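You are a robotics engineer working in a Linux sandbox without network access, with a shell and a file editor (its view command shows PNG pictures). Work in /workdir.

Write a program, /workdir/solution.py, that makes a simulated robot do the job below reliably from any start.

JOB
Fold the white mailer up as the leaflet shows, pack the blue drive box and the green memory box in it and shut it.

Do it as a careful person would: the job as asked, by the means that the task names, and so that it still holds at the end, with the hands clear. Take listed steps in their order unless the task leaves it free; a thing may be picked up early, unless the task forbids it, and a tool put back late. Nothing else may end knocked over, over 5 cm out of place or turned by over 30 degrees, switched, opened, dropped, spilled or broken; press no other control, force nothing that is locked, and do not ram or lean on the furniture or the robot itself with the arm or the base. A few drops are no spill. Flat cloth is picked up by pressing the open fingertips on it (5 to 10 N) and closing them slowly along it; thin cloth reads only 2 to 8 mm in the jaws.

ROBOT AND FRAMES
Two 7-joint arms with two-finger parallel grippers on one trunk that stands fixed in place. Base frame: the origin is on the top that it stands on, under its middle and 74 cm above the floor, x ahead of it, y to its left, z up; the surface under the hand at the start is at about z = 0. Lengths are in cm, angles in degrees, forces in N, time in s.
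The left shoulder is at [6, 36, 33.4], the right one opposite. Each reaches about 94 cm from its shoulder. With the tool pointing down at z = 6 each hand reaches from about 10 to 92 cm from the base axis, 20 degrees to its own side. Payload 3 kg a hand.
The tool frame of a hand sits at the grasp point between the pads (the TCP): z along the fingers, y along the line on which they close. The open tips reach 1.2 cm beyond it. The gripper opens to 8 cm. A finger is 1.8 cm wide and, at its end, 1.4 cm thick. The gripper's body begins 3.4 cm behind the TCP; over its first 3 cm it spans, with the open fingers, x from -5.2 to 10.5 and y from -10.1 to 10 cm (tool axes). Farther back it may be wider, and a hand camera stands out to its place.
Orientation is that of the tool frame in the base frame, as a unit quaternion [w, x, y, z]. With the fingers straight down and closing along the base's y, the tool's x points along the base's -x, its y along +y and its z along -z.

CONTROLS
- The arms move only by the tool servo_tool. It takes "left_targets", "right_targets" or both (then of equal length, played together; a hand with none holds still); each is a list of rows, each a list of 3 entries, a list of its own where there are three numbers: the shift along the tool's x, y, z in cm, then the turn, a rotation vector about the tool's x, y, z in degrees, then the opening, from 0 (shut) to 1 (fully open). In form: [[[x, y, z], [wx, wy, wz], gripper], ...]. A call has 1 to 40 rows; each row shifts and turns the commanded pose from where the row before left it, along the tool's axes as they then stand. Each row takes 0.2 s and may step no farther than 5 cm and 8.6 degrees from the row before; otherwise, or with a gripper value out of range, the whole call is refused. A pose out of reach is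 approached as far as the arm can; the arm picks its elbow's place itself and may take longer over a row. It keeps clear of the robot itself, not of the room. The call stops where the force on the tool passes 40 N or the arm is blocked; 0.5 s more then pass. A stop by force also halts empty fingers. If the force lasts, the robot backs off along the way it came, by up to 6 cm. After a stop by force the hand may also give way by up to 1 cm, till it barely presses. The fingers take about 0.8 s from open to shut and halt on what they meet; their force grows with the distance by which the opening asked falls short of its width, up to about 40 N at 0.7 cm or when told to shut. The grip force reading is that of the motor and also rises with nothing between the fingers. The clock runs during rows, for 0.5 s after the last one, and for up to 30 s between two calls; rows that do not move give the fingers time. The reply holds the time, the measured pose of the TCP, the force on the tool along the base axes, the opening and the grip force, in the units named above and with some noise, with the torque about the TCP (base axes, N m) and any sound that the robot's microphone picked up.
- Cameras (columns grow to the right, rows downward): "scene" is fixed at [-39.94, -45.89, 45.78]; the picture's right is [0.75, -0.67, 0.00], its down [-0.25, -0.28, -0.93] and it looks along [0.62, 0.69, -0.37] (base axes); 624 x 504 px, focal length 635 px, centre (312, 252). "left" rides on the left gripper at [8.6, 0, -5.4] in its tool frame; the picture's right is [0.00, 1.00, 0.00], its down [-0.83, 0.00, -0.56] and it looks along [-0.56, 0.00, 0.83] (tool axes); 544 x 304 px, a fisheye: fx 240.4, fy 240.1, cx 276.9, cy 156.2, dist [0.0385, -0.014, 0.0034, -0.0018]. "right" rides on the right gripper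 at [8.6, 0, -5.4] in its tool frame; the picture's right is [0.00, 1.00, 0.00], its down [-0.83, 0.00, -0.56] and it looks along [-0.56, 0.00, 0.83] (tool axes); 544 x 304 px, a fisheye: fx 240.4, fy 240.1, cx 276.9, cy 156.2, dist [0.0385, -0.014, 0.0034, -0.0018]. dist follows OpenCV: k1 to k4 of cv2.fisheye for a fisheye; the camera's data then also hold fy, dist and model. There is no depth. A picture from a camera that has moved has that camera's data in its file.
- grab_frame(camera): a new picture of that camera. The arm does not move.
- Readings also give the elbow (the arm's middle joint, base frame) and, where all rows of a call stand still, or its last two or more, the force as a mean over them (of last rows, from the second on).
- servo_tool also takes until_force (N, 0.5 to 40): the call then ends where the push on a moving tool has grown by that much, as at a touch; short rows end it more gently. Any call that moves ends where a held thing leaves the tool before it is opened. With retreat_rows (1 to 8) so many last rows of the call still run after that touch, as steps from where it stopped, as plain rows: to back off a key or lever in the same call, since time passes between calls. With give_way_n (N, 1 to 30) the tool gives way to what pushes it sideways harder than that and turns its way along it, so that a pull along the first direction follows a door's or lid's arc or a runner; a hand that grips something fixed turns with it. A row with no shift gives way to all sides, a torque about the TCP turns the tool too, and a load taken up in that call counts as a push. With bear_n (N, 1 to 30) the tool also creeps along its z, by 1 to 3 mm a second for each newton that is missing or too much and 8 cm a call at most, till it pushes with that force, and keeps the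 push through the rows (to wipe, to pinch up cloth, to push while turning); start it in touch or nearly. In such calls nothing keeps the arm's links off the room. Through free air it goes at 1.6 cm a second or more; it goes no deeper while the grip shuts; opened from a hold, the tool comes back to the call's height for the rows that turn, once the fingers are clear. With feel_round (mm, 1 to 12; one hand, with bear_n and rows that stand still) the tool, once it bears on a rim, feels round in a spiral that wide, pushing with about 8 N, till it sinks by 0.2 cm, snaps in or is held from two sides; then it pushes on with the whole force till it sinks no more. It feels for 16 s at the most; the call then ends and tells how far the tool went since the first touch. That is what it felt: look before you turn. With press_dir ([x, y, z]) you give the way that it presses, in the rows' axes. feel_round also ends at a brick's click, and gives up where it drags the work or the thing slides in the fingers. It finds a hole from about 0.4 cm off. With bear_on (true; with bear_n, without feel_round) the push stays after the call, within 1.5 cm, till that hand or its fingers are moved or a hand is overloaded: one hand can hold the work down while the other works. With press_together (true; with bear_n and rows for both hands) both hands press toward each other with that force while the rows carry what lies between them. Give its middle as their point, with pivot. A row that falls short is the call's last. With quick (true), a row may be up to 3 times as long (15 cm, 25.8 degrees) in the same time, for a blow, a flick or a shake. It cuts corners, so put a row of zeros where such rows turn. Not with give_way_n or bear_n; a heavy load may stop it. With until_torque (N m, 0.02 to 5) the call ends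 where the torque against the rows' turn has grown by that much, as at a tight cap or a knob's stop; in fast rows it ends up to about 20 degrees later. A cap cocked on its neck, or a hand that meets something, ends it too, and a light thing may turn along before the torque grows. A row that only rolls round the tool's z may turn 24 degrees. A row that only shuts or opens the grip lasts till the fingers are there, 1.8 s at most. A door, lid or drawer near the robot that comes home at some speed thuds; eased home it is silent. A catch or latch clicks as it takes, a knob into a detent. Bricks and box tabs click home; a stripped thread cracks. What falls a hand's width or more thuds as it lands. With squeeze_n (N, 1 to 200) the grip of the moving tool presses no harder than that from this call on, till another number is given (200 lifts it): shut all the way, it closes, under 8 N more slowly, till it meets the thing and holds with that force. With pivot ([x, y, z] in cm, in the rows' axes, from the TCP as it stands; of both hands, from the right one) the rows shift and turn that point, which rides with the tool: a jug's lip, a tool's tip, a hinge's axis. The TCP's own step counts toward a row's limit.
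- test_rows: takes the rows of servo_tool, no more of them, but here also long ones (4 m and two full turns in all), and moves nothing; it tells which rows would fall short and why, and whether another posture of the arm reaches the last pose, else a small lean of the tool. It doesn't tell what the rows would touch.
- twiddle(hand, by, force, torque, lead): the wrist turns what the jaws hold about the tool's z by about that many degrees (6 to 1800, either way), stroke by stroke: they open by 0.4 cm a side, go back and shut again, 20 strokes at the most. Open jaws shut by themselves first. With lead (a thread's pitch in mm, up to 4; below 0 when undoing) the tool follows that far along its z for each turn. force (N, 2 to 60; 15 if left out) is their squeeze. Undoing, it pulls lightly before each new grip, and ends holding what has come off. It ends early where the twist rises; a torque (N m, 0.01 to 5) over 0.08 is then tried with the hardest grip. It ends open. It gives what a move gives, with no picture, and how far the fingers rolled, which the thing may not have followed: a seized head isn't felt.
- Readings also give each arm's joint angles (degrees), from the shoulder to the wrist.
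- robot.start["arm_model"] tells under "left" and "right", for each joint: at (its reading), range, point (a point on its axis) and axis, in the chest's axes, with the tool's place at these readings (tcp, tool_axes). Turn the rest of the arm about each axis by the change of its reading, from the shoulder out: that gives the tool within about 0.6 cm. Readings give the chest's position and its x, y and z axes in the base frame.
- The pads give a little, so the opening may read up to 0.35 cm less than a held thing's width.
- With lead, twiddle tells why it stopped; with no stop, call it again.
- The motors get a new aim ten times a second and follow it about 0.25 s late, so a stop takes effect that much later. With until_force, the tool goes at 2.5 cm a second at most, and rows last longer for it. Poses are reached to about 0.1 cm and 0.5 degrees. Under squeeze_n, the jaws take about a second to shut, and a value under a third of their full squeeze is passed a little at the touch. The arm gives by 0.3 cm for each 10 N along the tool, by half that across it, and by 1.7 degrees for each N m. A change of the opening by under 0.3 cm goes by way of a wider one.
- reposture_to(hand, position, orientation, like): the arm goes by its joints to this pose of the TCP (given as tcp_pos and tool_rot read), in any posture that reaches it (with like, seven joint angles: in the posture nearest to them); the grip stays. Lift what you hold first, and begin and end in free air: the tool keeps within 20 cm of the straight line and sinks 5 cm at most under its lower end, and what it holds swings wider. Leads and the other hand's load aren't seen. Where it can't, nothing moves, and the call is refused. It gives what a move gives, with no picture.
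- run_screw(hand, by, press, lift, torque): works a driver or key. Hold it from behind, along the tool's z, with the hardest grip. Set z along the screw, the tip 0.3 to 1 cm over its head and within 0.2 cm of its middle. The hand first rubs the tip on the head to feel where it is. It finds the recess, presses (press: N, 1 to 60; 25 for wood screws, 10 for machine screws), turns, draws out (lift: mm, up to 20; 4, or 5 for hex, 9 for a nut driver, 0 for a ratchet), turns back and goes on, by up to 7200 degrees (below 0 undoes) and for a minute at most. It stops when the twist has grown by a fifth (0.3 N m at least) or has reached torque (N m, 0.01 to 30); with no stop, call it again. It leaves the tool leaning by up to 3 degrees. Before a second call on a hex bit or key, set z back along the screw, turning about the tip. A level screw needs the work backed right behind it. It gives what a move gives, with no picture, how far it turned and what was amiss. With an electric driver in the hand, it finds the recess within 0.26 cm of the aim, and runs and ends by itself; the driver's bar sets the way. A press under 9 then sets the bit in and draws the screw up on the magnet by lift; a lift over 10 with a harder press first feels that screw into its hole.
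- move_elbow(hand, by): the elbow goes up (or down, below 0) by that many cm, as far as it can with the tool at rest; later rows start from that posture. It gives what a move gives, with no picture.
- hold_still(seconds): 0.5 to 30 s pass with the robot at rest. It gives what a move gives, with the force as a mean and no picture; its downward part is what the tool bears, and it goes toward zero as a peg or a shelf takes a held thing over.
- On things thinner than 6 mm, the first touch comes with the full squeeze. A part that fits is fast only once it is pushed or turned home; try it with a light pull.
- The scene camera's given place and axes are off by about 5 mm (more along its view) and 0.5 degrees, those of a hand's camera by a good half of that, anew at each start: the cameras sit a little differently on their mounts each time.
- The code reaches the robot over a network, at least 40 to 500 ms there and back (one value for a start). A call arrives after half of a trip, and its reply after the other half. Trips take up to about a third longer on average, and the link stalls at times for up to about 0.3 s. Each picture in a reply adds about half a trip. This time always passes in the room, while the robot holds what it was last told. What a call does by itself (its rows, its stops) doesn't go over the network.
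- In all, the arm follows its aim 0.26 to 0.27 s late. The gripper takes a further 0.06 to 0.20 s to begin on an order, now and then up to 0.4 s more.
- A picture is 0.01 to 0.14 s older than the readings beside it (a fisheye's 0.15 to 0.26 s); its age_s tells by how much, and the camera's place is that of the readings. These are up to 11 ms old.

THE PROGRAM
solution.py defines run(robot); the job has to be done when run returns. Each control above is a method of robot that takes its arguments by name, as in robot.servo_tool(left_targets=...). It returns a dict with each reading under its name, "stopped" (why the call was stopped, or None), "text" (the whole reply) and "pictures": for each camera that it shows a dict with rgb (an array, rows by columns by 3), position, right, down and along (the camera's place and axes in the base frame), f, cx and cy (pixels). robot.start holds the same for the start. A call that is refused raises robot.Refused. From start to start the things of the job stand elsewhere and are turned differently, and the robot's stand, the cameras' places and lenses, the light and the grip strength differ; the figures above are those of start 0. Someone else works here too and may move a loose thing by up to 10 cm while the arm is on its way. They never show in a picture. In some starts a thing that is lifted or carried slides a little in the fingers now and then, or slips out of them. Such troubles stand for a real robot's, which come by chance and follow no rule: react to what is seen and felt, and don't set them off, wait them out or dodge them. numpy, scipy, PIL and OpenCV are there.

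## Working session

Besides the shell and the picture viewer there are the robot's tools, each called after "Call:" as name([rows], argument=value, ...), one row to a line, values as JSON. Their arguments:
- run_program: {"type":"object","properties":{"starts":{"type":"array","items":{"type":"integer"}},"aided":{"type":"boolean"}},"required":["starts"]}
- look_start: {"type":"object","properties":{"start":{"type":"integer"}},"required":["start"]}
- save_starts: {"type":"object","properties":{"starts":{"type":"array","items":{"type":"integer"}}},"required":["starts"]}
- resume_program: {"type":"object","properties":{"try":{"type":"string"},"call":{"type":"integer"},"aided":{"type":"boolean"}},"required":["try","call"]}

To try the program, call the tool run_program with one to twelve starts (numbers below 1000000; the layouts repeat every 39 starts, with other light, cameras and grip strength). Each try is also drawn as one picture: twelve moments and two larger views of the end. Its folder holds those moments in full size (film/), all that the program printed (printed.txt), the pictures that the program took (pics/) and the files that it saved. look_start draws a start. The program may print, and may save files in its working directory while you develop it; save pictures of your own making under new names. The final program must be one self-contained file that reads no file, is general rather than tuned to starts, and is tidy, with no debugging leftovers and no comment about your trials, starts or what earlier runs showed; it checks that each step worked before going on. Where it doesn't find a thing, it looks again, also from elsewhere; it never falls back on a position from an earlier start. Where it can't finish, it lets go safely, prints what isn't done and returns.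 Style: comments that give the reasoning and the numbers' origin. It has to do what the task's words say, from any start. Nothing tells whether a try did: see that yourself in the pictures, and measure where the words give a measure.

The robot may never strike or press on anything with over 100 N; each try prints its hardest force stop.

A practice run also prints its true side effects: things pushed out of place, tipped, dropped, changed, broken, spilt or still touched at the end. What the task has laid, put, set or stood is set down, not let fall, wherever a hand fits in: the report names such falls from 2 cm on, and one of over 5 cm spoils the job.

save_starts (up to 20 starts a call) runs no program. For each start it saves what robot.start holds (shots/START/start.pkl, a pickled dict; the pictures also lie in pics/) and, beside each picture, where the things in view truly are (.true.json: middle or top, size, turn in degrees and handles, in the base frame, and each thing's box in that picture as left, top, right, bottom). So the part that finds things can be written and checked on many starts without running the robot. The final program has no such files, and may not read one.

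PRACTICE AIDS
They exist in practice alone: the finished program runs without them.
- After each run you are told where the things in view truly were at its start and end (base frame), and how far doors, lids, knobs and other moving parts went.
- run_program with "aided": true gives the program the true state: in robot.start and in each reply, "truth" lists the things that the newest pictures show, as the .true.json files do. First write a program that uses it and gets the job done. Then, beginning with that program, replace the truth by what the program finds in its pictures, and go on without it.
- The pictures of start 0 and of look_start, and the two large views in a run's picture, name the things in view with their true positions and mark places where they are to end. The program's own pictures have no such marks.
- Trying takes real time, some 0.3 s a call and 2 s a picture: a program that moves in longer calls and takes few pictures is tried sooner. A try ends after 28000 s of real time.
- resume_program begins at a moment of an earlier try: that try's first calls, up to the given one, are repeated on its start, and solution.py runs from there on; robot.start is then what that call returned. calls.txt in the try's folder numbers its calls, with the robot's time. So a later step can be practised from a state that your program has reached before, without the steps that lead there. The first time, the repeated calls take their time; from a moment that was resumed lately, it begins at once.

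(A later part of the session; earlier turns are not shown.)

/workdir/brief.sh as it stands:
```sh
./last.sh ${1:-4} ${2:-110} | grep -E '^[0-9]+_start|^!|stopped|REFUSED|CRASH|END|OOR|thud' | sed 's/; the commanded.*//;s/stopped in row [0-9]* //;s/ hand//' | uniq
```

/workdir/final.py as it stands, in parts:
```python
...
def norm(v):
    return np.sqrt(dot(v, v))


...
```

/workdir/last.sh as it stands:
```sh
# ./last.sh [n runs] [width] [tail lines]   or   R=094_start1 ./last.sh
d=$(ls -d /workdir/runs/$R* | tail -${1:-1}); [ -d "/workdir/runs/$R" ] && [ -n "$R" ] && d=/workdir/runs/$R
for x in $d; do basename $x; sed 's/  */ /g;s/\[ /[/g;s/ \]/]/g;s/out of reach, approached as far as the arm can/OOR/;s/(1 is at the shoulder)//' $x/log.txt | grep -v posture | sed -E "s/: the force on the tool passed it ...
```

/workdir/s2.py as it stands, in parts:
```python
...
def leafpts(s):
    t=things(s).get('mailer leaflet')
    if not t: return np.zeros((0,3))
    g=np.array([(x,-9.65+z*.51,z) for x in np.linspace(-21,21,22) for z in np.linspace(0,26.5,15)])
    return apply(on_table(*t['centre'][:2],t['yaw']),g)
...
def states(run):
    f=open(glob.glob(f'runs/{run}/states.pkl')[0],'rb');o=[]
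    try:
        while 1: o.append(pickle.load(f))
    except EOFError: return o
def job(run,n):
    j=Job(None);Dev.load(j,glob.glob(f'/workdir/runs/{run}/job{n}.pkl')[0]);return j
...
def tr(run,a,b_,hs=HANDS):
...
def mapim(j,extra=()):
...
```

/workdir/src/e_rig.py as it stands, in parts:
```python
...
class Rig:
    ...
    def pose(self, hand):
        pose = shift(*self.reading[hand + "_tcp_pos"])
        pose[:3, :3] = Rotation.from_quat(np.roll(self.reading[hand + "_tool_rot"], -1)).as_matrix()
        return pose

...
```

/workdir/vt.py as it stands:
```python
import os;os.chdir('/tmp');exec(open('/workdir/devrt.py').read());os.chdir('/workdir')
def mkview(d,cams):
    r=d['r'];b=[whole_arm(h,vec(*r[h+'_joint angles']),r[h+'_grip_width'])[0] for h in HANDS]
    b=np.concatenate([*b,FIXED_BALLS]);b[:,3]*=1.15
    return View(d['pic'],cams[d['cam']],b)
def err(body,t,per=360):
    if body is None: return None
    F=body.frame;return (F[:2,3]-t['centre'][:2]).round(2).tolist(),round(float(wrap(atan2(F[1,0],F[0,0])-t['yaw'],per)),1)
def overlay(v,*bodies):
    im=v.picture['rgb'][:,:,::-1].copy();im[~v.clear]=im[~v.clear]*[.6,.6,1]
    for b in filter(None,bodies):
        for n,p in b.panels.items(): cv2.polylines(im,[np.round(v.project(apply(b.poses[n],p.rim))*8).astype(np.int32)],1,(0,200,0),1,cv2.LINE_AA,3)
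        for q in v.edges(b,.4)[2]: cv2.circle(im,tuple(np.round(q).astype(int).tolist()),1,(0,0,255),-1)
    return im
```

Call:
run_program(starts=[1033,1034,1035,1036,1037,1038,1039,1040,1041,1042,1043,1044], aided=true)

```text
start 1033: the program ran to its end; ended at 1005 s after 374 calls; force stops 1, the hardest at 41 N; side effects: none; picture: runs/121_start1033/film.png
truly, at the start (base frame, cm): white mailer middle [12.7, -8.5, 0.2], turned -89.0 degrees; blue drive box middle [36.1, 21.8, 0.8], turned 101.0 degrees; white mailer inside top [13.1, -8.5, 0.3], turned -89.0 degrees; green memory box middle [34.1, -28.1, 0.8], turned -175.0 degrees; mailer leaflet middle [55.8, 12.7, 13.3], turned -85.0 degrees; mug middle [63.0, -45.0, 4.8], turned -50.0 degrees; white mailer right lid wing middle [29.5, -18.0, 0.2], turned to 0.0 degrees (shut 90.0, open 0.0); insulating tape middle [66.0, -31.0, 1.0], turned -90.0 degrees; white mailer right back ear middle [21.1, -19.2, 0.2], turned to 0.0 degrees (shut 90.0, open 0.0); white mailer tuck flap middle [37.0, -8.0, 0.2], turned to -0.0 degrees (shut 90.0, open 0.0); white mailer right inner wall middle [13.1, -26.8, 0.2], turned to 0.0 degrees (shut 90.0, open 0.0); white mailer lid middle [29.2, -8.1, 0.2], turned to -0.0 degrees (shut 90.0, open 0.0); white mailer right wall top middle [13.0, -23.6, 0.2], turned to 0.0 degrees (shut 90.0, open 0.0); white mailer right outer wall middle [12.9, -20.3, 0.2], turned to -0.0 degrees (shut 90.0, open 0.0)
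truly, at the end (base frame, cm): white mailer left wall top middle [26.4, -17.7, 6.1], turned to 89.7 degrees (shut 90.0, open 0.0); white mailer left outer wall middle [26.4, -18.1, 3.1], turned to 89.5 degrees (shut 90.0, open 0.0); white mailer left lid wing middle [25.7, -17.0, 3.9], turned to 89.1 degrees (shut 90.0, open 0.0); white mailer left inner wall middle [26.4, -17.4, 3.2], turned to 89.6 degrees (shut 90.0, open 0.0)
truly, parts that move: white mailer right lid wing turns from 90 (shut) to 0 (open) degrees: 0 at the start, 0 to 156 on the way, 89.6 at the end; white mailer right back ear turns from 90 (shut) to 0 (open) degrees: 0 at the start, 0 to 144.1 on the way, 89.4 at the end; white mailer tuck flap turns from 90 (shut) to 0 (open) degrees: -0 at the start, -0 to 104.7 on the way, 82.5 at the end; white mailer right inner wall turns from 90 (shut) to 0 (open) degrees: 0 at the start, 0 to 107.6 on the way, 91 at the end; white mailer lid turns from 90 (shut) to 0 (open) degrees: -0 at the start, -1.1 to 95.8 on the way, 95.7 at the end; white mailer right wall top turns from 90 (shut) to 0 (open) degrees: 0 at the start, 0 to 97.9 on the way, 88.3 at the end; white mailer right outer wall turns from 90 (shut) to 0 (open) degrees: -0 at the start, -0 to 90.4 on the way, 89.5 at the end; white mailer left inner wall turns from 90 (shut) to 0 (open) degrees: 0 at the start, 0 to 110.6 on the way, 89.6 at the end

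start 1034: the program ran to its end; ended at 1078 s after 375 calls; force stops 0; side effects: none; picture: runs/121_start1034/film.png
truly, at the start (base frame, cm): white mailer middle [14.5, -14.8, 0.2], turned -116.0 degrees; blue drive box middle [3.9, 15.9, 0.8], turned 11.0 degrees; white mailer inside top [14.9, -15.0, 0.3], turned -116.0 degrees; green memory box middle [25.4, -46.3, 0.8], turned 103.0 degrees; mailer leaflet middle [55.9, -6.2, 13.3], turned -77.0 degrees; white mailer right lid wing middle [25.0, -31.0, 0.2], turned to 0.0 degrees (shut 90.0, open 0.0); white mailer tuck flap middle [36.3, -25.6, 0.2], turned to -0.0 degrees (shut 90.0, open 0.0); mug middle [63.0, -55.0, 4.8], turned -50.0 degrees; white mailer lid middle [29.3, -22.2, 0.2], turned to -0.0 degrees (shut 90.0, open 0.0); white mailer left lid wing middle [33.7, -13.4, 0.2], turned to 0.0 degrees (shut 90.0, open 0.0); white mailer right back ear middle [17.0, -28.2, 0.2], turned to 0.0 degrees (shut 90.0, open 0.0); insulating tape middle [66.0, -41.0, 1.0], turned -90.0 degrees; white mailer left back ear middle [26.7, -8.7, 0.2], turned to 0.0 degrees (shut 90.0, open 0.0); white mailer back wall middle [22.0, -18.5, 0.2], turned to -0.0 degrees (shut 90.0, open 0.0); white mailer right inner wall middle [6.4, -31.2, 0.2], turned to 0.0 degrees (shut 90.0, open 0.0); white mailer right wall top middle [7.8, -28.3, 0.2], turned to 0.0 degrees (shut 90.0, open 0.0)
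truly, at the end (base frame, cm): white mailer left wall top middle [26.3, -18.3, 6.1], turned to 87.6 degrees (shut 90.0, open 0.0); white mailer left outer wall middle [26.4, -18.7, 3.1], turned to 89.5 degrees (shut 90.0, open 0.0); white mailer left lid wing middle [26.0, -17.6, 3.8], turned to 88.8 degrees (shut 90.0, open 0.0); white mailer left inner wall middle [26.2, -18.0, 3.2], turned to 91.8 degrees (shut 90.0, open 0.0)
truly, parts that move: white mailer right lid wing turns from 90 (shut) to 0 (open) degrees: 0 at the start, 0 to 163.6 on the way, 93.8 at the end; white mailer tuck flap turns from 90 (shut) to 0 (open) degrees: -0 at the start, -0 to 101 on the way, 88.1 at the end; white mailer lid turns from 90 (shut) to 0 (open) degrees: -0 at the start, -1.6 to 90.9 on the way, 90.9 at the end; white mailer left lid wing turns from 90 (shut) to 0 (open) degrees: 0 at the start, -0.6 to 154.1 on the way, 88.8 at the end; white mailer right back ear turns from 90 (shut) to 0 (open) degrees: 0 at the start, 0 to 143.9 on the way, 89.5 at the end; white mailer left back ear turns from 90 (shut) to 0 (open) degrees: 0 at the start, 0 to 145.9 on the way, 89.5 at the end; white mailer back wall turns from 90 (shut) to 0 (open) degrees: -0 at the start, -0 to 89.9 on the way, 89.9 at the end; white mailer right inner wall turns from 90 (shut) to 0 (open) degrees: 0 at the start, 0 to 108.2 on the way, 91.7 at the end

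start 1035: the program ran to its end; ended at 914 s after 319 calls; force stops 0; side effects: none; picture: runs/121_start1035/film.png
truly, at the start (base frame, cm): white mailer middle [25.3, 1.3, 0.2], turned 67.0 degrees; blue drive box middle [27.8, -34.3, 0.8], turned 80.0 degrees; white mailer inside top [24.9, 1.5, 0.3], turned 67.0 degrees; green memory box middle [19.4, 27.6, 0.8], turned -57.0 degrees; white mailer right inner wall middle [32.3, 18.2, 0.2], turned to 0.0 degrees (shut 90.0, open 0.0); white mailer left front ear middle [28.7, -11.9, 0.2], turned to -0.0 degrees (shut 90.0, open 0.0); white mailer right front ear middle [37.0, 8.2, 0.2], turned to -0.0 degrees (shut 90.0, open 0.0); white mailer right wall top middle [31.1, 15.2, 0.2], turned to 0.0 degrees (shut 90.0, open 0.0); white mailer front wall middle [32.9, -1.9, 0.2], turned to 0.0 degrees (shut 90.0, open 0.0); white mailer right outer wall middle [29.8, 12.2, 0.2], turned to -0.0 degrees (shut 90.0, open 0.0); white mailer left outer wall middle [20.7, -9.6, 0.2], turned to -0.0 degrees (shut 90.0, open 0.0); white mailer left wall top middle [19.5, -12.6, 0.2], turned to 0.0 degrees (shut 90.0, open 0.0); white mailer left inner wall middle [18.2, -15.6, 0.2], turned to 0.0 degrees (shut 90.0, open 0.0); white mailer right back ear middle [21.9, 14.5, 0.2], turned to 0.0 degrees (shut 90.0, open 0.0); white mailer left back ear middle [13.5, -5.6, 0.2], turned to 0.0 degrees (shut 90.0, open 0.0)
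truly, at the end (base frame, cm): white mailer middle [28.2, -9.5, 0.2], turned 61.0 degrees; blue drive box middle [27.6, -9.4, 2.7], turned 81.0 degrees; white mailer inside top [27.8, -9.3, 0.3], turned 61.0 degrees; green memory box middle [27.9, -9.3, 1.1], turned 150.0 degrees; white mailer left wall top middle [24.0, -16.9, 6.1], turned to 81.1 degrees (shut 90.0, open 0.0); white mailer left outer wall middle [23.8, -17.2, 3.1], turned to 89.6 degrees (shut 90.0, open 0.0); white mailer left lid wing middle [24.4, -16.1, 3.9], turned to 92.2 degrees (shut 90.0, open 0.0); white mailer left inner wall middle [24.2, -16.6, 3.3], turned to 98.1 degrees (shut 90.0, open 0.0)
truly, parts that move: white mailer right inner wall turns from 90 (shut) to 0 (open) degrees: 0 at the start, 0 to 109.3 on the way, 90.2 at the end; white mailer left front ear turns from 90 (shut) to 0 (open) degrees: -0 at the start, -0 to 143.4 on the way, 89.4 at the end; white mailer right front ear turns from 90 (shut) to 0 (open) degrees: -0 at the start, -0 to 143 on the way, 89.4 at the end; white mailer right wall top turns from 90 (shut) to 0 (open) degrees: 0 at the start, 0 to 98.8 on the way, 89.1 at the end; white mailer front wall turns from 90 (shut) to 0 (open) degrees: 0 at the start, -0.1 to 87.8 on the way, 84 at the end; white mailer right outer wall turns from 90 (shut) to 0 (open) degrees: -0 at the start, -0 to 90.4 on the way, 89.5 at the end; white mailer left outer wall turns from 90 (shut) to 0 (open) degrees: -0 at the start, -0.1 to 90.1 on the way, 89.6 at the end; white mailer left wall top turns from 90 (shut) to 0 (open) degrees: 0 at the start, -0.7 to 87.3 on the way, 81.1 at the end

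start 1036: the program ran to its end; ended at 1020 s after 370 calls; force stops 0; side effects: none; picture: runs/121_start1036/film.png
truly, at the start (base frame, cm): white mailer middle [13.0, 11.4, 0.2], turned -82.0 degrees; blue drive box middle [25.4, 35.8, 0.8], turned -45.0 degrees; white mailer inside top [13.4, 11.4, 0.3], turned -82.0 degrees; green memory box middle [3.5, -16.1, 0.8], turned 77.0 degrees; mailer leaflet middle [53.3, 15.2, 13.3], turned -72.0 degrees; insulating tape middle [66.0, -21.0, 1.0], turned -90.0 degrees; white mailer tuck flap middle [37.2, 14.6, 0.2], turned to -0.0 degrees (shut 90.0, open 0.0); white mailer left lid wing middle [28.2, 23.3, 0.2], turned to 0.0 degrees (shut 90.0, open 0.0); white mailer right lid wing middle [30.8, 3.8, 0.2], turned to 0.0 degrees (shut 90.0, open 0.0)
truly, at the end (base frame, cm): white mailer left wall top middle [26.2, -18.3, 6.1], turned to 90.3 degrees (shut 90.0, open 0.0); white mailer left outer wall middle [26.3, -18.7, 3.1], turned to 89.5 degrees (shut 90.0, open 0.0); white mailer left lid wing middle [26.0, -17.4, 3.8], turned to 93.3 degrees (shut 90.0, open 0.0); white mailer left inner wall middle [26.1, -18.0, 3.2], turned to 89.0 degrees (shut 90.0, open 0.0)
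truly, parts that move: white mailer tuck flap turns from 90 (shut) to 0 (open) degrees: -0 at the start, -0 to 102.2 on the way, 89.6 at the end; white mailer left lid wing turns from 90 (shut) to 0 (open) degrees: 0 at the start, 0 to 162 on the way, 93.3 at the end; white mailer right lid wing turns from 90 (shut) to 0 (open) degrees: 0 at the start, 0 to 163.1 on the way, 93.7 at the end; white mailer left back ear turns from 90 (shut) to 0 (open) degrees: 0 at the start, 0 to 143.4 on the way, 89.5 at the end; white mailer left inner wall turns from 90 (shut) to 0 (open) degrees: 0 at the start, 0 to 109.3 on the way, 89 at the end; white mailer back wall turns from 90 (shut) to 0 (open) degrees: -0 at the start, -0 to 91.3 on the way, 91.3 at the end; white mailer lid turns from 90 (shut) to 0 (open) degrees: -0 at the start, -1.5 to 89.7 on the way, 89.6 at the end; white mailer left outer wall turns from 90 (shut) to 0 (open) degrees: -0 at the start, -0 to 90.5 on the way, 89.5 at the end

start 1037: the program ran to its end; ended at 1068 s after 384 calls; force stops 0; side effects: none; picture: runs/121_start1037/film.png
truly, at the start (base frame, cm): white mailer middle [13.1, 10.4, 0.2], turned -86.0 degrees; blue drive box middle [28.4, 35.5, 0.8], turned 110.0 degrees; white mailer inside top [13.5, 10.4, 0.3], turned -86.0 degrees; green memory box middle [13.9, -18.6, 0.8], turned 28.0 degrees; mailer leaflet middle [51.4, 18.2, 13.3], turned -97.0 degrees; white mailer tuck flap middle [37.4, 12.0, 0.2], turned to -0.0 degrees (shut 90.0, open 0.0); white mailer left lid wing middle [29.0, 21.3, 0.2], turned to 0.0 degrees (shut 90.0, open 0.0); white mailer lid middle [29.6, 11.5, 0.2], turned to -0.0 degrees (shut 90.0, open 0.0); white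 mailer right lid wing middle [30.3, 1.6, 0.2], turned to 0.0 degrees (shut 90.0, open 0.0); white mailer left back ear middle [20.6, 21.8, 0.2], turned to 0.0 degrees (shut 90.0, open 0.0); white mailer left inner wall middle [11.9, 28.7, 0.2], turned to 0.0 degrees (shut 90.0, open 0.0); white mailer back wall middle [21.4, 11.0, 0.2], turned to -0.0 degrees (shut 90.0, open 0.0); white mailer right back ear middle [22.0, 0.1, 0.2], turned to 0.0 degrees (shut 90.0, open 0.0); white mailer left wall top middle [12.1, 25.5, 0.2], turned to 0.0 degrees (shut 90.0, open 0.0); insulating tape middle [66.0, -21.0, 1.0], turned -90.0 degrees; white mailer left outer wall middle [12.3, 22.2, 0.2], turned to -0.0 degrees (shut 90.0, open 0.0)
truly, at the end (base frame, cm): white mailer left wall top middle [26.1, -18.4, 6.1], turned to 87.5 degrees (shut 90.0, open 0.0); white mailer left outer wall middle [26.2, -18.7, 3.1], turned to 89.5 degrees (shut 90.0, open 0.0); white mailer left lid wing middle [25.9, -17.5, 3.9], turned to 93.4 degrees (shut 90.0, open 0.0); white mailer left inner wall middle [26.0, -18.0, 3.2], turned to 91.8 degrees (shut 90.0, open 0.0); mailer leaflet middle [51.4, 18.2, 13.3], turned -97.0 degrees
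truly, parts that move: white mailer tuck flap turns from 90 (shut) to 0 (open) degrees: -0 at the start, -1.1 to 100.9 on the way, 90.2 at the end; white mailer left lid wing turns from 90 (shut) to 0 (open) degrees: 0 at the start, -0.3 to 162.7 on the way, 93.4 at the end; white mailer lid turns from 90 (shut) to 0 (open) degrees: -0 at the start, -1.5 to 88.8 on the way, 88.8 at the end; white mailer right lid wing turns from 90 (shut) to 0 (open) degrees: 0 at the start, 0 to 163.4 on the way, 93.6 at the end; white mailer left back ear turns from 90 (shut) to 0 (open) degrees: 0 at the start, 0 to 144.7 on the way, 89.5 at the end; white mailer left inner wall turns from 90 (shut) to 0 (open) degrees: 0 at the start, 0 to 111.5 on the way, 91.8 at the end; white mailer back wall turns from 90 (shut) to 0 (open) degrees: -0 at the start, -0 to 91.3 on the way, 91.3 at the end; white mailer right back ear turns from 90 (shut) to 0 (open) degrees: 0 at the start, 0 to 143.5 on the way, 89.5 at the end

start 1038: the program ran to its end; ended at 1131 s after 344 calls; force stops 1, the hardest at 40 N; side effects: none; picture: runs/121_start1038/film.png
truly, at the start (base frame, cm): white mailer middle [22.1, 0.7, 0.2], turned 120.0 degrees; blue drive box middle [22.5, -26.7, 0.8], turned 25.0 degrees; white mailer inside top [21.8, 0.5, 0.3], turned 120.0 degrees; green memory box middle [27.1, 45.0, 0.8], turned -103.0 degrees; white mailer left front ear middle [34.6, -4.6, 0.2], turned to -0.0 degrees (shut 90.0, open 0.0); white mailer left inner wall middle [31.2, -15.2, 0.2], turned to 0.0 degrees (shut 90.0, open 0.0); white mailer left wall top middle [29.6, -12.4, 0.2], turned to 0.0 degrees (shut 90.0, open 0.0); white mailer left outer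 wall middle [28.0, -9.5, 0.2], turned to -0.0 degrees (shut 90.0, open 0.0); white mailer front wall middle [29.3, 4.9, 0.2], turned to 0.0 degrees (shut 90.0, open 0.0); white mailer right front ear middle [23.8, 14.2, 0.2], turned to -0.0 degrees (shut 90.0, open 0.0)
truly, at the end (base frame, cm): white mailer middle [27.9, -9.8, 0.2], turned 60.0 degrees; blue drive box middle [27.4, -9.3, 2.7], turned -140.0 degrees; white mailer inside top [27.5, -9.6, 0.3], turned 60.0 degrees; green memory box middle [27.4, -9.6, 1.1], turned 150.0 degrees; white mailer left wall top middle [23.7, -17.2, 6.1], turned to 85.0 degrees (shut 90.0, open 0.0); white mailer left lid wing middle [24.0, -16.6, 3.8], turned to 89.1 degrees (shut 90.0, open 0.0); white mailer left outer wall middle [23.5, -17.5, 3.1], turned to 89.5 degrees (shut 90.0, open 0.0); white mailer left inner wall middle [23.8, -16.9, 3.2], turned to 94.2 degrees (shut 90.0, open 0.0)
truly, parts that move: white mailer left front ear turns from 90 (shut) to 0 (open) degrees: -0 at the start, -0 to 144.1 on the way, 89.4 at the end; white mailer left inner wall turns from 90 (shut) to 0 (open) degrees: 0 at the start, 0 to 110.7 on the way, 94.2 at the end; white mailer left wall top turns from 90 (shut) to 0 (open) degrees: 0 at the start, -0.7 to 90.3 on the way, 85 at the end; white mailer left outer wall turns from 90 (shut) to 0 (open) degrees: -0 at the start, -0.1 to 90.5 on the way, 89.5 at the end; white mailer front wall turns from 90 (shut) to 0 (open) degrees: 0 at the start, 0 to 88.1 on the way, 83.9 at the end; white mailer right front ear turns from 90 (shut) to 0 (open) degrees: -0 at the start, -0 to 144.5 on the way, 89.4 at the end; white mailer right wall top turns from 90 (shut) to 0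 (open) degrees: 0 at the start, 0 to 97.9 on the way, 89.3 at the end; white mailer right outer wall turns from 90 (shut) to 0 (open) degrees: -0 at the start, -0.1 to 90.4 on the way, 89.5 at the end

start 1039: the program ran to its end; ended at 943 s after 337 calls; force stops 0; side effects: none; picture: runs/121_start1039/film.png
truly, at the start (base frame, cm): white mailer middle [17.7, 0.1, 0.2], turned 106.0 degrees; blue drive box middle [20.2, -30.4, 0.8], turned 144.0 degrees; white mailer inside top [17.3, 0.0, 0.3], turned 106.0 degrees; green memory box middle [18.2, 26.3, 0.8], turned 159.0 degrees
truly, at the end (base frame, cm): white mailer middle [28.0, -9.9, 0.2], turned 60.0 degrees; blue drive box middle [27.3, -9.6, 2.7], turned -100.0 degrees; white mailer inside top [27.6, -9.7, 0.3], turned 60.0 degrees; green memory box middle [27.6, -9.8, 1.1], turned -31.0 degrees; white mailer left wall top middle [23.7, -17.2, 6.1], turned to 85.9 degrees (shut 90.0, open 0.0); white mailer left outer wall middle [23.5, -17.5, 3.1], turned to 89.5 degrees (shut 90.0, open 0.0); white mailer left lid wing middle [24.1, -16.5, 3.8], turned to 90.4 degrees (shut 90.0, open 0.0); white mailer left inner wall middle [23.9, -16.9, 3.2], turned to 93.4 degrees (shut 90.0, open 0.0)
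truly, parts that move: white mailer right front ear turns from 90 (shut) to 0 (open) degrees: -0 at the start, -0 to 143.2 on the way, 89.4 at the end; white mailer right wall top turns from 90 (shut) to 0 (open) degrees: 0 at the start, 0 to 98.3 on the way, 89.4 at the end; white mailer right outer wall turns from 90 (shut) to 0 (open) degrees: -0 at the start, -0 to 90.5 on the way, 89.5 at the end; white mailer right inner wall turns from 90 (shut) to 0 (open) degrees: 0 at the start, 0 to 106.2 on the way, 89.9 at the end; white mailer front wall turns from 90 (shut) to 0 (open) degrees: 0 at the start, -0.3 to 87.8 on the way, 84 at the end; white mailer right back ear turns from 90 (shut) to 0 (open) degrees: 0 at the start, 0 to 144 on the way, 89.5 at the end; white mailer back wall turns from 90 (shut) to 0 (open) degrees: -0 at the start, -0.1 to 91.3 on the way, 91.2 at the end; white mailer right lid wing turns from 90 (shut) to 0 (open) degrees: 0 at the start, 0 to 159.3 on the way, 91.7 at the end

start 1040: the program ran to its end; ended at 947 s after 341 calls; force stops 1, the hardest at 40 N; side effects: none; picture: runs/121_start1040/film.png
truly, at the start (base frame, cm): white mailer middle [4.0, -18.9, 0.2], turned -77.0 degrees; blue drive box middle [12.4, 17.8, 0.8], turned 46.0 degrees; white mailer inside top [4.4, -18.9, 0.3], turned -77.0 degrees; green memory box middle [21.8, -35.9, 0.8], turned 129.0 degrees; mailer leaflet middle [51.1, -18.3, 13.3], turned -81.0 degrees; white mailer tuck flap middle [27.8, -13.6, 0.2], turned to -0.0 degrees (shut 90.0, open 0.0); white mailer right lid wing middle [22.4, -24.9, 0.2], turned to 0.0 degrees (shut 90.0, open 0.0); mug middle [58.0, -60.0, 4.8], turned -50.0 degrees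; white mailer left lid wing middle [18.0, -5.7, 0.2], turned to 0.0 degrees (shut 90.0, open 0.0); white mailer lid middle [20.2, -15.3, 0.2], turned to -0.0 degrees (shut 90.0, open 0.0); white mailer right back ear middle [14.4, -27.7, 0.2], turned to 0.0 degrees (shut 90.0, open 0.0); insulating tape middle [61.0, -46.0, 1.0], turned -90.0 degrees; white mailer right inner wall middle [8.0, -36.8, 0.2], turned to 0.0 degrees (shut 90.0, open 0.0); white mailer right outer wall middle [6.6, -30.5, 0.2], turned to -0.0 degrees (shut 90.0, open 0.0)
truly, at the end (base frame, cm): white mailer left wall top middle [26.2, -18.4, 6.1], turned to 89.3 degrees (shut 90.0, open 0.0); white mailer left outer wall middle [26.3, -18.8, 3.1], turned to 89.5 degrees (shut 90.0, open 0.0); white mailer left lid wing middle [25.9, -17.5, 3.8], turned to 93.9 degrees (shut 90.0, open 0.0); white mailer left inner wall middle [26.1, -18.1, 3.2], turned to 90.0 degrees (shut 90.0, open 0.0); mailer leaflet middle [52.0, -18.1, 13.3], turned -83.0 degrees; mug middle [58.0, -60.0, 4.8], turned -50.0 degrees
truly, parts that move: white mailer tuck flap turns from 90 (shut) to 0 (open) degrees: -0 at the start, -0 to 100.8 on the way, 89.3 at the end; white mailer right lid wing turns from 90 (shut) to 0 (open) degrees: 0 at the start, 0 to 163.2 on the way, 93.8 at the end; white mailer left lid wing turns from 90 (shut) to 0 (open) degrees: 0 at the start, 0 to 164.6 on the way, 93.9 at the end; white mailer lid turns from 90 (shut) to 0 (open) degrees: -0 at the start, -2.7 to 89.9 on the way, 89.9 at the end; white mailer right back ear turns from 90 (shut) to 0 (open) degrees: 0 at the start, 0 to 142.3 on the way, 89.5 at the end; white mailer right inner wall turns from 90 (shut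) to 0 (open) degrees: 0 at the start, -0.1 to 102.9 on the way, 92.7 at the end; white mailer right outer wall turns from 90 (shut) to 0 (open) degrees: -0 at the start, -0 to 90.4 on the way, 89.5 at the end; white mailer left back ear turns from 90 (shut) to 0 (open) degrees: 0 at the start, 0 to 145.5 on the way, 89.5 at the end

start 1041: the program ran to its end; ended at 1049 s after 356 calls; force stops 0; side effects: none; picture: runs/121_start1041/film.png
truly, at the start (base frame, cm): white mailer middle [12.0, -19.3, 0.2], turned -108.0 degrees; blue drive box middle [13.7, 16.4, 0.8], turned -154.0 degrees; green memory box middle [23.8, -55.3, 0.8], turned -173.0 degrees; mailer leaflet middle [51.4, -12.2, 13.3], turned -75.0 degrees
truly, at the end (base frame, cm): white mailer left wall top middle [26.1, -18.3, 6.1], turned to 88.9 degrees (shut 90.0, open 0.0); white mailer left outer wall middle [26.2, -18.6, 3.1], turned to 89.5 degrees (shut 90.0, open 0.0); white mailer left lid wing middle [25.6, -17.4, 3.8], turned to 95.0 degrees (shut 90.0, open 0.0); white mailer left inner wall middle [26.1, -17.9, 3.2], turned to 90.4 degrees (shut 90.0, open 0.0)
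truly, parts that move: white mailer right lid wing turns from 90 (shut) to 0 (open) degrees: 0 at the start, 0 to 162.6 on the way, 93.1 at the end; white mailer tuck flap turns from 90 (shut) to 0 (open) degrees: -0 at the start, -0 to 102.2 on the way, 86.3 at the end; white mailer right back ear turns from 90 (shut) to 0 (open) degrees: 0 at the start, 0 to 141.9 on the way, 89.4 at the end; white mailer lid turns from 90 (shut) to 0 (open) degrees: -0 at the start, -1.6 to 92.5 on the way, 92.5 at the end; white mailer back wall turns from 90 (shut) to 0 (open) degrees: -0 at the start, -0.3 to 88.3 on the way, 88.3 at the end; white mailer left inner wall turns from 90 (shut) to 0 (open) degrees: 0 at the start, 0 to 111.3 on the way, 90.4 at the end; white mailer left wall top turns from 90 (shut) to 0 (open) degrees: 0 at the start, -0.6 to 90 on the way, 88.9 at the end; white mailer left outer wall turns from 90 (shut) to 0 (open) degrees: -0 at the start, -0.1 to 90.4 on the way, 89.5 at the end

start 1042: the program ran to its end; ended at 1010 s after 338 calls; force stops 0; side effects: none; picture: runs/121_start1042/film.png
truly, at the start (base frame, cm): white mailer middle [27.9, 5.3, 0.2], turned 53.0 degrees; blue drive box middle [23.3, -32.9, 0.8], turned 100.0 degrees; white mailer inside top [27.6, 5.5, 0.3], turned 53.0 degrees; green memory box middle [29.1, 29.9, 0.8], turned 18.0 degrees; white mailer right inner wall middle [38.9, 19.9, 0.2], turned to 0.0 degrees (shut 90.0, open 0.0); white mailer right wall top middle [36.9, 17.4, 0.2], turned to 0.0 degrees (shut 90.0, open 0.0); white mailer right front ear middle [41.0, 9.0, 0.2], turned to -0.0 degrees (shut 90.0, open 0.0); white mailer right outer wall middle [35.0, 14.7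, 0.2], turned to -0.0 degrees (shut 90.0, open 0.0); white mailer right back ear middle [27.8, 18.9, 0.2], turned to 0.0 degrees (shut 90.0, open 0.0); white mailer front wall middle [34.5, 0.3, 0.2], turned to 0.0 degrees (shut 90.0, open 0.0); white mailer left front ear middle [27.9, -8.3, 0.2], turned to -0.0 degrees (shut 90.0, open 0.0); white mailer back wall middle [21.2, 10.3, 0.2], turned to -0.0 degrees (shut 90.0, open 0.0)
truly, at the end (base frame, cm): white mailer middle [27.7, -9.4, 0.2], turned 61.0 degrees; blue drive box middle [26.9, -9.5, 2.7], turned 82.0 degrees; white mailer inside top [27.3, -9.2, 0.3], turned 61.0 degrees; green memory box middle [27.2, -9.2, 1.1], turned -28.0 degrees; white mailer left wall top middle [23.5, -16.9, 6.1], turned to 84.7 degrees (shut 90.0, open 0.0); white mailer left lid wing middle [23.9, -16.2, 4.0], turned to 88.9 degrees (shut 90.0, open 0.0); white mailer left outer wall middle [23.3, -17.2, 3.1], turned to 89.5 degrees (shut 90.0, open 0.0); white mailer left inner wall middle [23.7, -16.5, 3.2], turned to 94.6 degrees (shut 90.0, open 0.0)
truly, parts that move: white mailer right inner wall turns from 90 (shut) to 0 (open) degrees: 0 at the start, 0 to 110 on the way, 90 at the end; white mailer right wall top turns from 90 (shut) to 0 (open) degrees: 0 at the start, 0 to 93.8 on the way, 89.3 at the end; white mailer right front ear turns from 90 (shut) to 0 (open) degrees: -0 at the start, -0 to 143.3 on the way, 89.4 at the end; white mailer right outer wall turns from 90 (shut) to 0 (open) degrees: -0 at the start, -0.1 to 90.4 on the way, 89.5 at the end; white mailer right back ear turns from 90 (shut) to 0 (open) degrees: 0 at the start, -0.1 to 143.2 on the way, 89.5 at the end; white mailer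 front wall turns from 90 (shut) to 0 (open) degrees: 0 at the start, -0.1 to 85.4 on the way, 84 at the end; white mailer left front ear turns from 90 (shut) to 0 (open) degrees: -0 at the start, -0 to 143.2 on the way, 89.4 at the end; white mailer back wall turns from 90 (shut) to 0 (open) degrees: -0 at the start, -0.1 to 91.3 on the way, 91.3 at the end

start 1043: the program ran to its end; ended at 991 s after 364 calls; force stops 0; side effects: none; picture: runs/121_start1043/film.png
truly, at the start (base frame, cm): white mailer middle [9.7, -16.1, 0.2], turned -79.0 degrees; blue drive box middle [17.4, 19.1, 0.8], turned -117.0 degrees; white mailer inside top [10.1, -16.1, 0.3], turned -79.0 degrees; green memory box middle [22.6, -54.3, 0.8], turned -19.0 degrees; mailer leaflet middle [58.1, -11.0, 13.3], turned -81.0 degrees; white mailer tuck flap middle [33.6, -11.3, 0.2], turned to -0.0 degrees (shut 90.0, open 0.0)
truly, at the end (base frame, cm): white mailer left wall top middle [26.3, -18.2, 6.1], turned to 88.6 degrees (shut 90.0, open 0.0); white mailer left outer wall middle [26.3, -18.5, 3.1], turned to 89.5 degrees (shut 90.0, open 0.0); white mailer left lid wing middle [26.1, -17.4, 3.9], turned to 88.9 degrees (shut 90.0, open 0.0); white mailer left inner wall middle [26.2, -17.8, 3.2], turned to 90.8 degrees (shut 90.0, open 0.0)
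truly, parts that move: white mailer tuck flap turns from 90 (shut) to 0 (open) degrees: -0 at the start, -0 to 101.5 on the way, 90.1 at the end; white mailer right inner wall turns from 90 (shut) to 0 (open) degrees: 0 at the start, 0 to 109.3 on the way, 90.5 at the end; white mailer right lid wing turns from 90 (shut) to 0 (open) degrees: 0 at the start, 0 to 158.6 on the way, 91.1 at the end; white mailer right back ear turns from 90 (shut) to 0 (open) degrees: 0 at the start, 0 to 144.2 on the way, 89.5 at the end; white mailer right wall top turns from 90 (shut) to 0 (open) degrees: 0 at the start, 0 to 97.8 on the way, 88.8 at the end; white mailer right outer wall turns from 90 (shut) to 0 (open) degrees: -0 at the start, -0.1 to 90.4 on the way, 89.5 at the end; white mailer left lid wing turns from 90 (shut) to 0 (open) degrees: 0 at the start, 0 to 153.1 on the way, 88.9 at the end; white mailer left inner wall turns from 90 (shut) to 0 (open) degrees: 0 at the start, 0 to 109 on the way, 90.8 at the end

start 1044: the program ran to its end; ended at 920 s after 331 calls; force stops 0; side effects: none; picture: runs/121_start1044/film.png
truly, at the start (base frame, cm): white mailer middle [26.7, 14.5, 0.2], turned 89.0 degrees; blue drive box middle [19.4, -21.2, 0.8], turned -73.0 degrees; white mailer inside top [26.3, 14.5, 0.3], turned 89.0 degrees; green memory box middle [33.4, 43.1, 0.8], turned -13.0 degrees; white mailer left front ear middle [34.8, 3.6, 0.2], turned to -0.0 degrees (shut 90.0, open 0.0); white mailer front wall middle [35.0, 14.4, 0.2], turned to 0.0 degrees (shut 90.0, open 0.0); white mailer right front ear middle [35.0, 25.3, 0.2], turned to -0.0 degrees (shut 90.0, open 0.0); white mailer right inner wall middle [26.9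, 32.8, 0.2], turned to 0.0 degrees (shut 90.0, open 0.0); white mailer left outer wall middle [26.6, 2.7, 0.2], turned to -0.0 degrees (shut 90.0, open 0.0); white mailer right wall top middle [26.8, 29.6, 0.2], turned to 0.0 degrees (shut 90.0, open 0.0); white mailer left wall top middle [26.6, -0.6, 0.2], turned to 0.0 degrees (shut 90.0, open 0.0); white mailer left inner wall middle [26.5, -3.8, 0.2], turned to 0.0 degrees (shut 90.0, open 0.0); white mailer right outer wall middle [26.8, 26.3, 0.2], turned to -0.0 degrees (shut 90.0, open 0.0)
truly, at the end (base frame, cm): white mailer middle [24.2, -10.0, 0.2], turned 103.0 degrees; white mailer left wall top middle [26.2, -18.3, 6.1], turned to 88.3 degrees (shut 90.0, open 0.0); white mailer left outer wall middle [26.3, -18.6, 3.1], turned to 89.5 degrees (shut 90.0, open 0.0); white mailer left lid wing middle [26.0, -17.4, 3.9], turned to 90.8 degrees (shut 90.0, open 0.0); white mailer left front ear middle [29.4, -17.5, 3.2], turned to 89.4 degrees (shut 90.0, open 0.0); white mailer left inner wall middle [26.1, -17.9, 3.2], turned to 91.0 degrees (shut 90.0, open 0.0)
truly, parts that move: white mailer left front ear turns from 90 (shut) to 0 (open) degrees: -0 at the start, -0 to 144.7 on the way, 89.4 at the end; white mailer front wall turns from 90 (shut) to 0 (open) degrees: 0 at the start, -0.1 to 87 on the way, 84 at the end; white mailer right front ear turns from 90 (shut) to 0 (open) degrees: -0 at the start, -0 to 142.2 on the way, 89.4 at the end; white mailer right inner wall turns from 90 (shut) to 0 (open) degrees: 0 at the start, 0 to 109.4 on the way, 91.5 at the end; white mailer left outer wall turns from 90 (shut) to 0 (open) degrees: -0 at the start, -0.1 to 90.4 on the way,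 89.5 at the end; white mailer right wall top turns from 90 (shut) to 0 (open) degrees: 0 at the start, 0 to 97.9 on the way, 87.8 at the end; white mailer left wall top turns from 90 (shut) to 0 (open) degrees: 0 at the start, -0.6 to 89.6 on the way, 88.3 at the end; white mailer left inner wall turns from 90 (shut) to 0 (open) degrees: 0 at the start, 0 to 110.2 on the way, 91 at the end
```

```bash
cd /workdir && ./brief.sh 12
```

```text
121_start1033
 335>> (left) at 41 N
! 335 shutting the lid: (left) at 41 N
! again 344 shutting the lid
! again 358 shutting the lid
END B84>84 L96>96 T82>82 rt88 lt90
121_start1034
END B90>90 L91>91 T88>88 rt88 lt88
121_start1035
 REFUSED it found no way there; nothing moved left [7.3, -6.8, -14.6, 171.3, -81.4, 43.8, -21.9] [-16.0, -30.0
END B91>91 L89>89 T90>90 rt89 lt81
121_start1036
END B91>91 L90>90 T90>90 rt89 lt90
121_start1037
 23>> (right): the held thing left the tool
! 24 setting the green box aside: the box is not in the jaws
END B91>91 L89>89 T90>90 rt88 lt88
121_start1038
 141>> (left) at 40 N
END B91>91 L90>90 T90>90 rt89 lt85
121_start1039
END B91>91 L90>90 T90>90 rt89 lt86
121_start1040
 118>> (left) at 40 N
END B91>91 L90>90 T89>89 rt87 lt89
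121_start1041
END B88>88 L92>92 T86>86 rt86 lt89
121_start1042
! 33 setting the blue box aside: the box has been moved
END B91>91 L88>88 T91>91 rt89 lt85
121_start1043
END B91>91 L89>89 T90>90 rt89 lt89
121_start1044
END B91>91 L88>88 T90>90 rt88 lt88
```

```bash
cd /workdir && R=121_start1033 ./last.sh 1 150 | tail -9; cat > t2.py <<'E'
from s2 import *
tr('121_start1033',331,337)
p=None
for r in states('121_start1040'):
    for t in r.get('truth',[]):
        if t['name']=='mailer leaflet':
            if p and norm(vec(*t['centre'])-p[1])>.15: print(p[0],r['n'],t['centre'],t['yaw'])
            p=r['n'],vec(*t['centre'])
E
python3 t2.py; R=121_start1040 ./last.sh 1 130 | grep -n transfer
```

```text
 335>> stopped in row 5 (left hand) at 41 N
! 335 shutting the lid: stopped in row 5 (left hand) at 41 N
344 t900 L2.7 see [25.6 -9. 92.3] B88 L43 T61 | true [-0.2 -0.5 -0.3]
! again 344 shutting the lid
358 t941 L1.7 see [25.9 -9.1 92.2] B86 L70 T87 | T83 L95
! again 358 shutting the lid
370 t980 L1.6 see [25.8 -9.1 92.1] L94 T84 | true [-0.1 -0.3 -0.1]
373 t1002 see [25.8 -9.2 92.] | true [-0. -0.3 -0.]
END B84>84 L96>96 T82>82 rt88 lt90
331 l[ 1.8 6.9 24.2] F[0 0 0] w5.0/0 r[-8.2 -0. 7. ] F[-1 0 18] w7.2/0 
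332 l[ 1.8 3.7 11.8] F[-1 -2 2] w8.0/0 r[-8.1 0. 7. ] F[ 0 -1 18] w7.2/0 
333 l[ 2. -1.9 14.4] F[0 2 3] w8.0/0 r[-8.2 0. 7. ] F[ 0 0 18] w7.2/0 
334 l[ 1.9 -4.4 7.7] F[ 3 13 23] w6.3/8 r[-8.4 -0.3 7. ] F[-3 -7 15] w7.3/4 
335 l[ 1.9 -4.7 7.4] F[0 2 3] w7.9/1 r[-8.4 -0.3 7. ] F[ 0 -1 4] w7.2/0 stopped in row 5 (
336 l[ 2. -4.8 7.4] F[-1 -1 0] w8.0/0 r[-8.4 -0.3 7. ] F[-1 0 3] w7.2/0 
337 l[ 2. -4.8 9.4] F[0 0 0] w8.0/0 r[-8.4 -0.3 7. ] F[-1 -1 3] w7.2/0 
33 34 [52.0, -18.1, 13.3] -83.0
3:17 <transfer blue R1.7 tilt15 [12. 18. -134.] [37. -43. 0.]
4:27 <transfer green R1.1 tilt42 [22. -36. 129.] [40. 13. -45.]
24:237 <transfer green L1.6 tilt0 [40. 13. 134.] [26. 0. 91.]
26:250 <transfer blue R1.9 tilt0 [37. -42. -0.] [26. 0. 91.]
```

```bash
cd /workdir && R=121_start1033 ./last.sh 1 150 | tail -13 | head -4;  cat > t2.py <<'E'
from s2 import *
R=Rig.__new__(Rig)
for r in states('121_start1040'):
    R.reading=r
    if 30<=r['n']<=37: print(r['n'],R.pose('right')[:3,3],R.pose('right')[:3,2],R.pose('right')[:3,0],r['right_elbow'])
for r in states('121_start1033'):
    T={t['name']:t for t in r.get('truth',[])}
    if 331<=r['n']<=336: print(r['n'],[(n[13:],t['now']) for n,t in T.items() if n[13:] in('lid','tuck flap','back wall','right lid wing','left lid wing','front wall')])
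j=job('121_start1040',17)
im=mapim(j,[(*p[:2],(0,0,255)) for p in leafpts(1040%39)]);cv2.imwrite('/tmp/a.png',im)
L=leafpts(1040%39);d=j.fixed.query(L)[0];print(d.reshape(22,15)[::2,::2].round().astype(int))
E
python3 t2.py; sed -n 1,75p src/d_plan.py
```

```text
291 t747 L2.6 see [27.8 -10. 59.9] | lt86
304 t788 L2.5 see [27.6 -10.1 59.8] rw90 | lt86
313 t811 R2.7 see [23.9 -10. 102.9] | lt86
327 t848 L2.4 see [23.9 -9.7 103.7] T24 | lt86
31 [ 23.5 -37.6   5.5] [-0.4  0.5 -0.7] [-0.5  0.6  0.7] [16.04, -40.45, 64.06]
32 [ 27.6 -30.9  20.1] [-0.7 -0.1 -0.7] [-0.7 -0.1  0.7] [4.09, -30.84, 65.83]
33 [ 34.3 -18.   22.6] [-0.3 -0.6 -0.7] [-0.4 -0.6  0.7] [10.34, -30.45, 65.21]
34 [38.2 14.8  5.5] [ 0.5 -0.5 -0.7] [ 0.5 -0.5  0.7] [26.8, -15.13, 47.47]
35 [38.2 14.7 10.2] [ 0.5 -0.5 -0.7] [ 0.5 -0.5  0.7] [25.95, -16.34, 50.38]
37 [35.8 -6.3 22.6] [ 0.4 -0.7 -0.6] [-0.1 -0.7  0.7] [12.13, -26.31, 64.25]
331 [('left lid wing', 90.8), ('tuck flap', 24.6), ('front wall', 83.7), ('back wall', 83.7), ('lid', 2.6), ('right lid wing', 89.7)]
332 [('tuck flap', 100.7), ('lid', 1.6), ('right lid wing', 89.7), ('left lid wing', 90.8), ('back wall', 83.7), ('front wall', 83.8)]
333 [('tuck flap', 57.0), ('left lid wing', 90.8), ('lid', 26.8), ('right lid wing', 89.7), ('back wall', 87.3), ('front wall', 83.8)]
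334 [('left lid wing', 89.3), ('tuck flap', 94.8), ('lid', 73.9), ('right lid wing', 89.6), ('front wall', 83.8)]
335 [('left lid wing', 89.1), ('tuck flap', 91.2), ('lid', 77.4), ('right lid wing', 89.6), ('front wall', 83.9)]
336 [('left lid wing', 89.1), ('tuck flap', 91.0), ('lid', 78.8), ('right lid wing', 89.6), ('front wall', 83.9)]
[[2 2 2 2 2 2 3 3]
 [0 1 2 1 1 1 2 1]
 [0 1 2 1 1 1 2 1]
 [1 1 2 1 0 1 1 1]
 [0 1 2 1 1 1 1 1]
 [1 1 2 1 0 1 1 1]
 [0 1 1 1 1 1 1 1]
 [0 1 2 1 1 1 1 1]
 [1 1 1 1 0 1 1 1]
 [1 1 1 1 1 1 1 1]
 [1 1 2 1 0 1 1 1]]
# ---------------------------------------------------------------- keeping clear
# The robot is modelled by balls (x, y, z, radius).  Sizes come from the stated size of the
# gripper and from pictures of the links.

HAND_BALLS = np.array(
    [(0, y, z, r) for y in np.linspace(-7.8, 7.8, 7) for z, r in ((-5.6, 2.4), (-8.5, 2.9))]
    + [(0, 6.3, -12.5, 2.7), (0, -6.3, -12.5, 2.7), (0, 0, -12.7, 4.5), (0, 0, -16.7, 4.5),
       (0, 0, -20.7, 4.6), (0, 0, -24.3, 4.6), (-3.5, 0, -6, 2.2), (6, 0, -8, 1.2),
       (9.1, 0, -6.4, 2.1)])
POST_BALLS = np.array(
    [(0, 0, 1.5, 5.3), (0, 0, 6, 3.6)] + [(x, 0, 9.5, 2.3) for x in (-8, -4, 0, 2.7, 5.3)]
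    + [(-0.18 * (z - 9), 0, z, 2.3) for z in range(12, 80, 4)])
PEDESTAL = np.array([(6, -36, z, 10.3 if z < 20 else 6) for z in (2, 7.5, 13, 23, 28, 33.4)])
FIXED_BALLS = np.concatenate([POST_BALLS, PEDESTAL, PEDESTAL * vec(1, -1, 1, 1)])

RANDOM = np.random.default_rng(0)


def hand_balls(poses, opening=None, load=()):
    """Balls of the hand at poses (n, 4, 4); with an opening, those of the fingers too."""
    balls = [*HAND_BALLS, *load]
    if opening is not None:
        for s in (1, -1):
            balls += [(0, s * (opening / 2 + 0.67), 0.3, 1), (0, s * (opening / 2 + 1.5), -2, 1.3)]
    balls = np.array(balls)
    centres = balls[:, :3] @ poses[:, :3, :3].transpose(0, 2, 1) + poses[:, None, :3, 3]
    return np.concatenate([centres, 0 * centres[..., :1] + balls[:, 3:]], -1)


def arm_balls(hand, joints):
    """Tool poses, balls from shoulder to elbow, and balls from there to the wrist."""
    poses, points, axes = chain(hand, joints)
    shoulder, elbow, wrist, flange = (points[:, k] for k in (0, 3, 4, 6))
    z2, z3, z4, z5 = (axes[:, k] for k in (1, 2, 3, 4))
    bulge = axes[:, 5]  # either forearm passes its wrist on the inner side
    upper = ([(shoulder + d * z2, 5.6) for d in (-7.5, 7.5)]
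             + [(shoulder + d * z3, 5.9) for d in (7, 13, 19, 25)]
             + [(elbow + d * z4, 5.5) for d in (-6, 0, 6)]
             + [(wrist - d * z5, 5.6) for d in (31, 23)])
    lower = [(wrist - d * z5 + b * bulge, r) for d, b, r in (
        (18, 5.2, 4.2), (13.5, 8, 3.2), (9, 8.8, 3.2), (5, 9.5, 3.4), (0, 8.2, 5), (0, 3.5, 5),
        (0, -0.5, 5))] + [((wrist + flange) / 2, 4.7)]
    return poses, *(np.stack([np.insert(centre, 3, radius, 1) for centre, radius in part], 1)
                    for part in (upper, lower))


def gap(balls, others):
    """Least distance from each set of balls (n, k, 4) to the balls `others` (.., m, 4)."""
    a, b = balls[..., :3], others[..., :3]
    square = dot(a, a)[..., None] + dot(b, b)[..., None, :] - 2 * a @ np.swapaxes(b, -1, -2)
    return (np.sqrt(np.abs(square)) - balls[..., 3:] - others[..., None, :, 3]).min((-1, -2))


def whole_arm(hand, joints, opening=0):
    poses, upper, lower = arm_balls(hand, joints)
    return np.concatenate([upper, lower, hand_balls(poses, opening)], 1)


class Room:
    """What an arm has to keep clear of: fixed things, the work and the other arm."""

    def __init__(self, fixed, work, other_arm):
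        self.fixed, self.work, self.other_arm = fixed, cKDTree(work), other_arm.reshape(-1, 4)

    @staticmethod
    def distance(tree, balls):
        near = tree.query(balls[..., :3], distance_upper_bound=13)[0]
        return (np.minimum(near, 13) - balls[..., 3]).min(-1)

    def clearance(self, hand, joints, opening=None):
        """Free space round postures (n, 7).  Without an opening the hand is at work: its
        distance to the table and the card is then set by the stroke, and not judged here."""
        poses, upper, lower = arm_balls(hand, joints)
        moving = np.concatenate([lower, hand_balls(poses, opening)], 1)
        whole = np.concatenate([upper, moving], 1)
```

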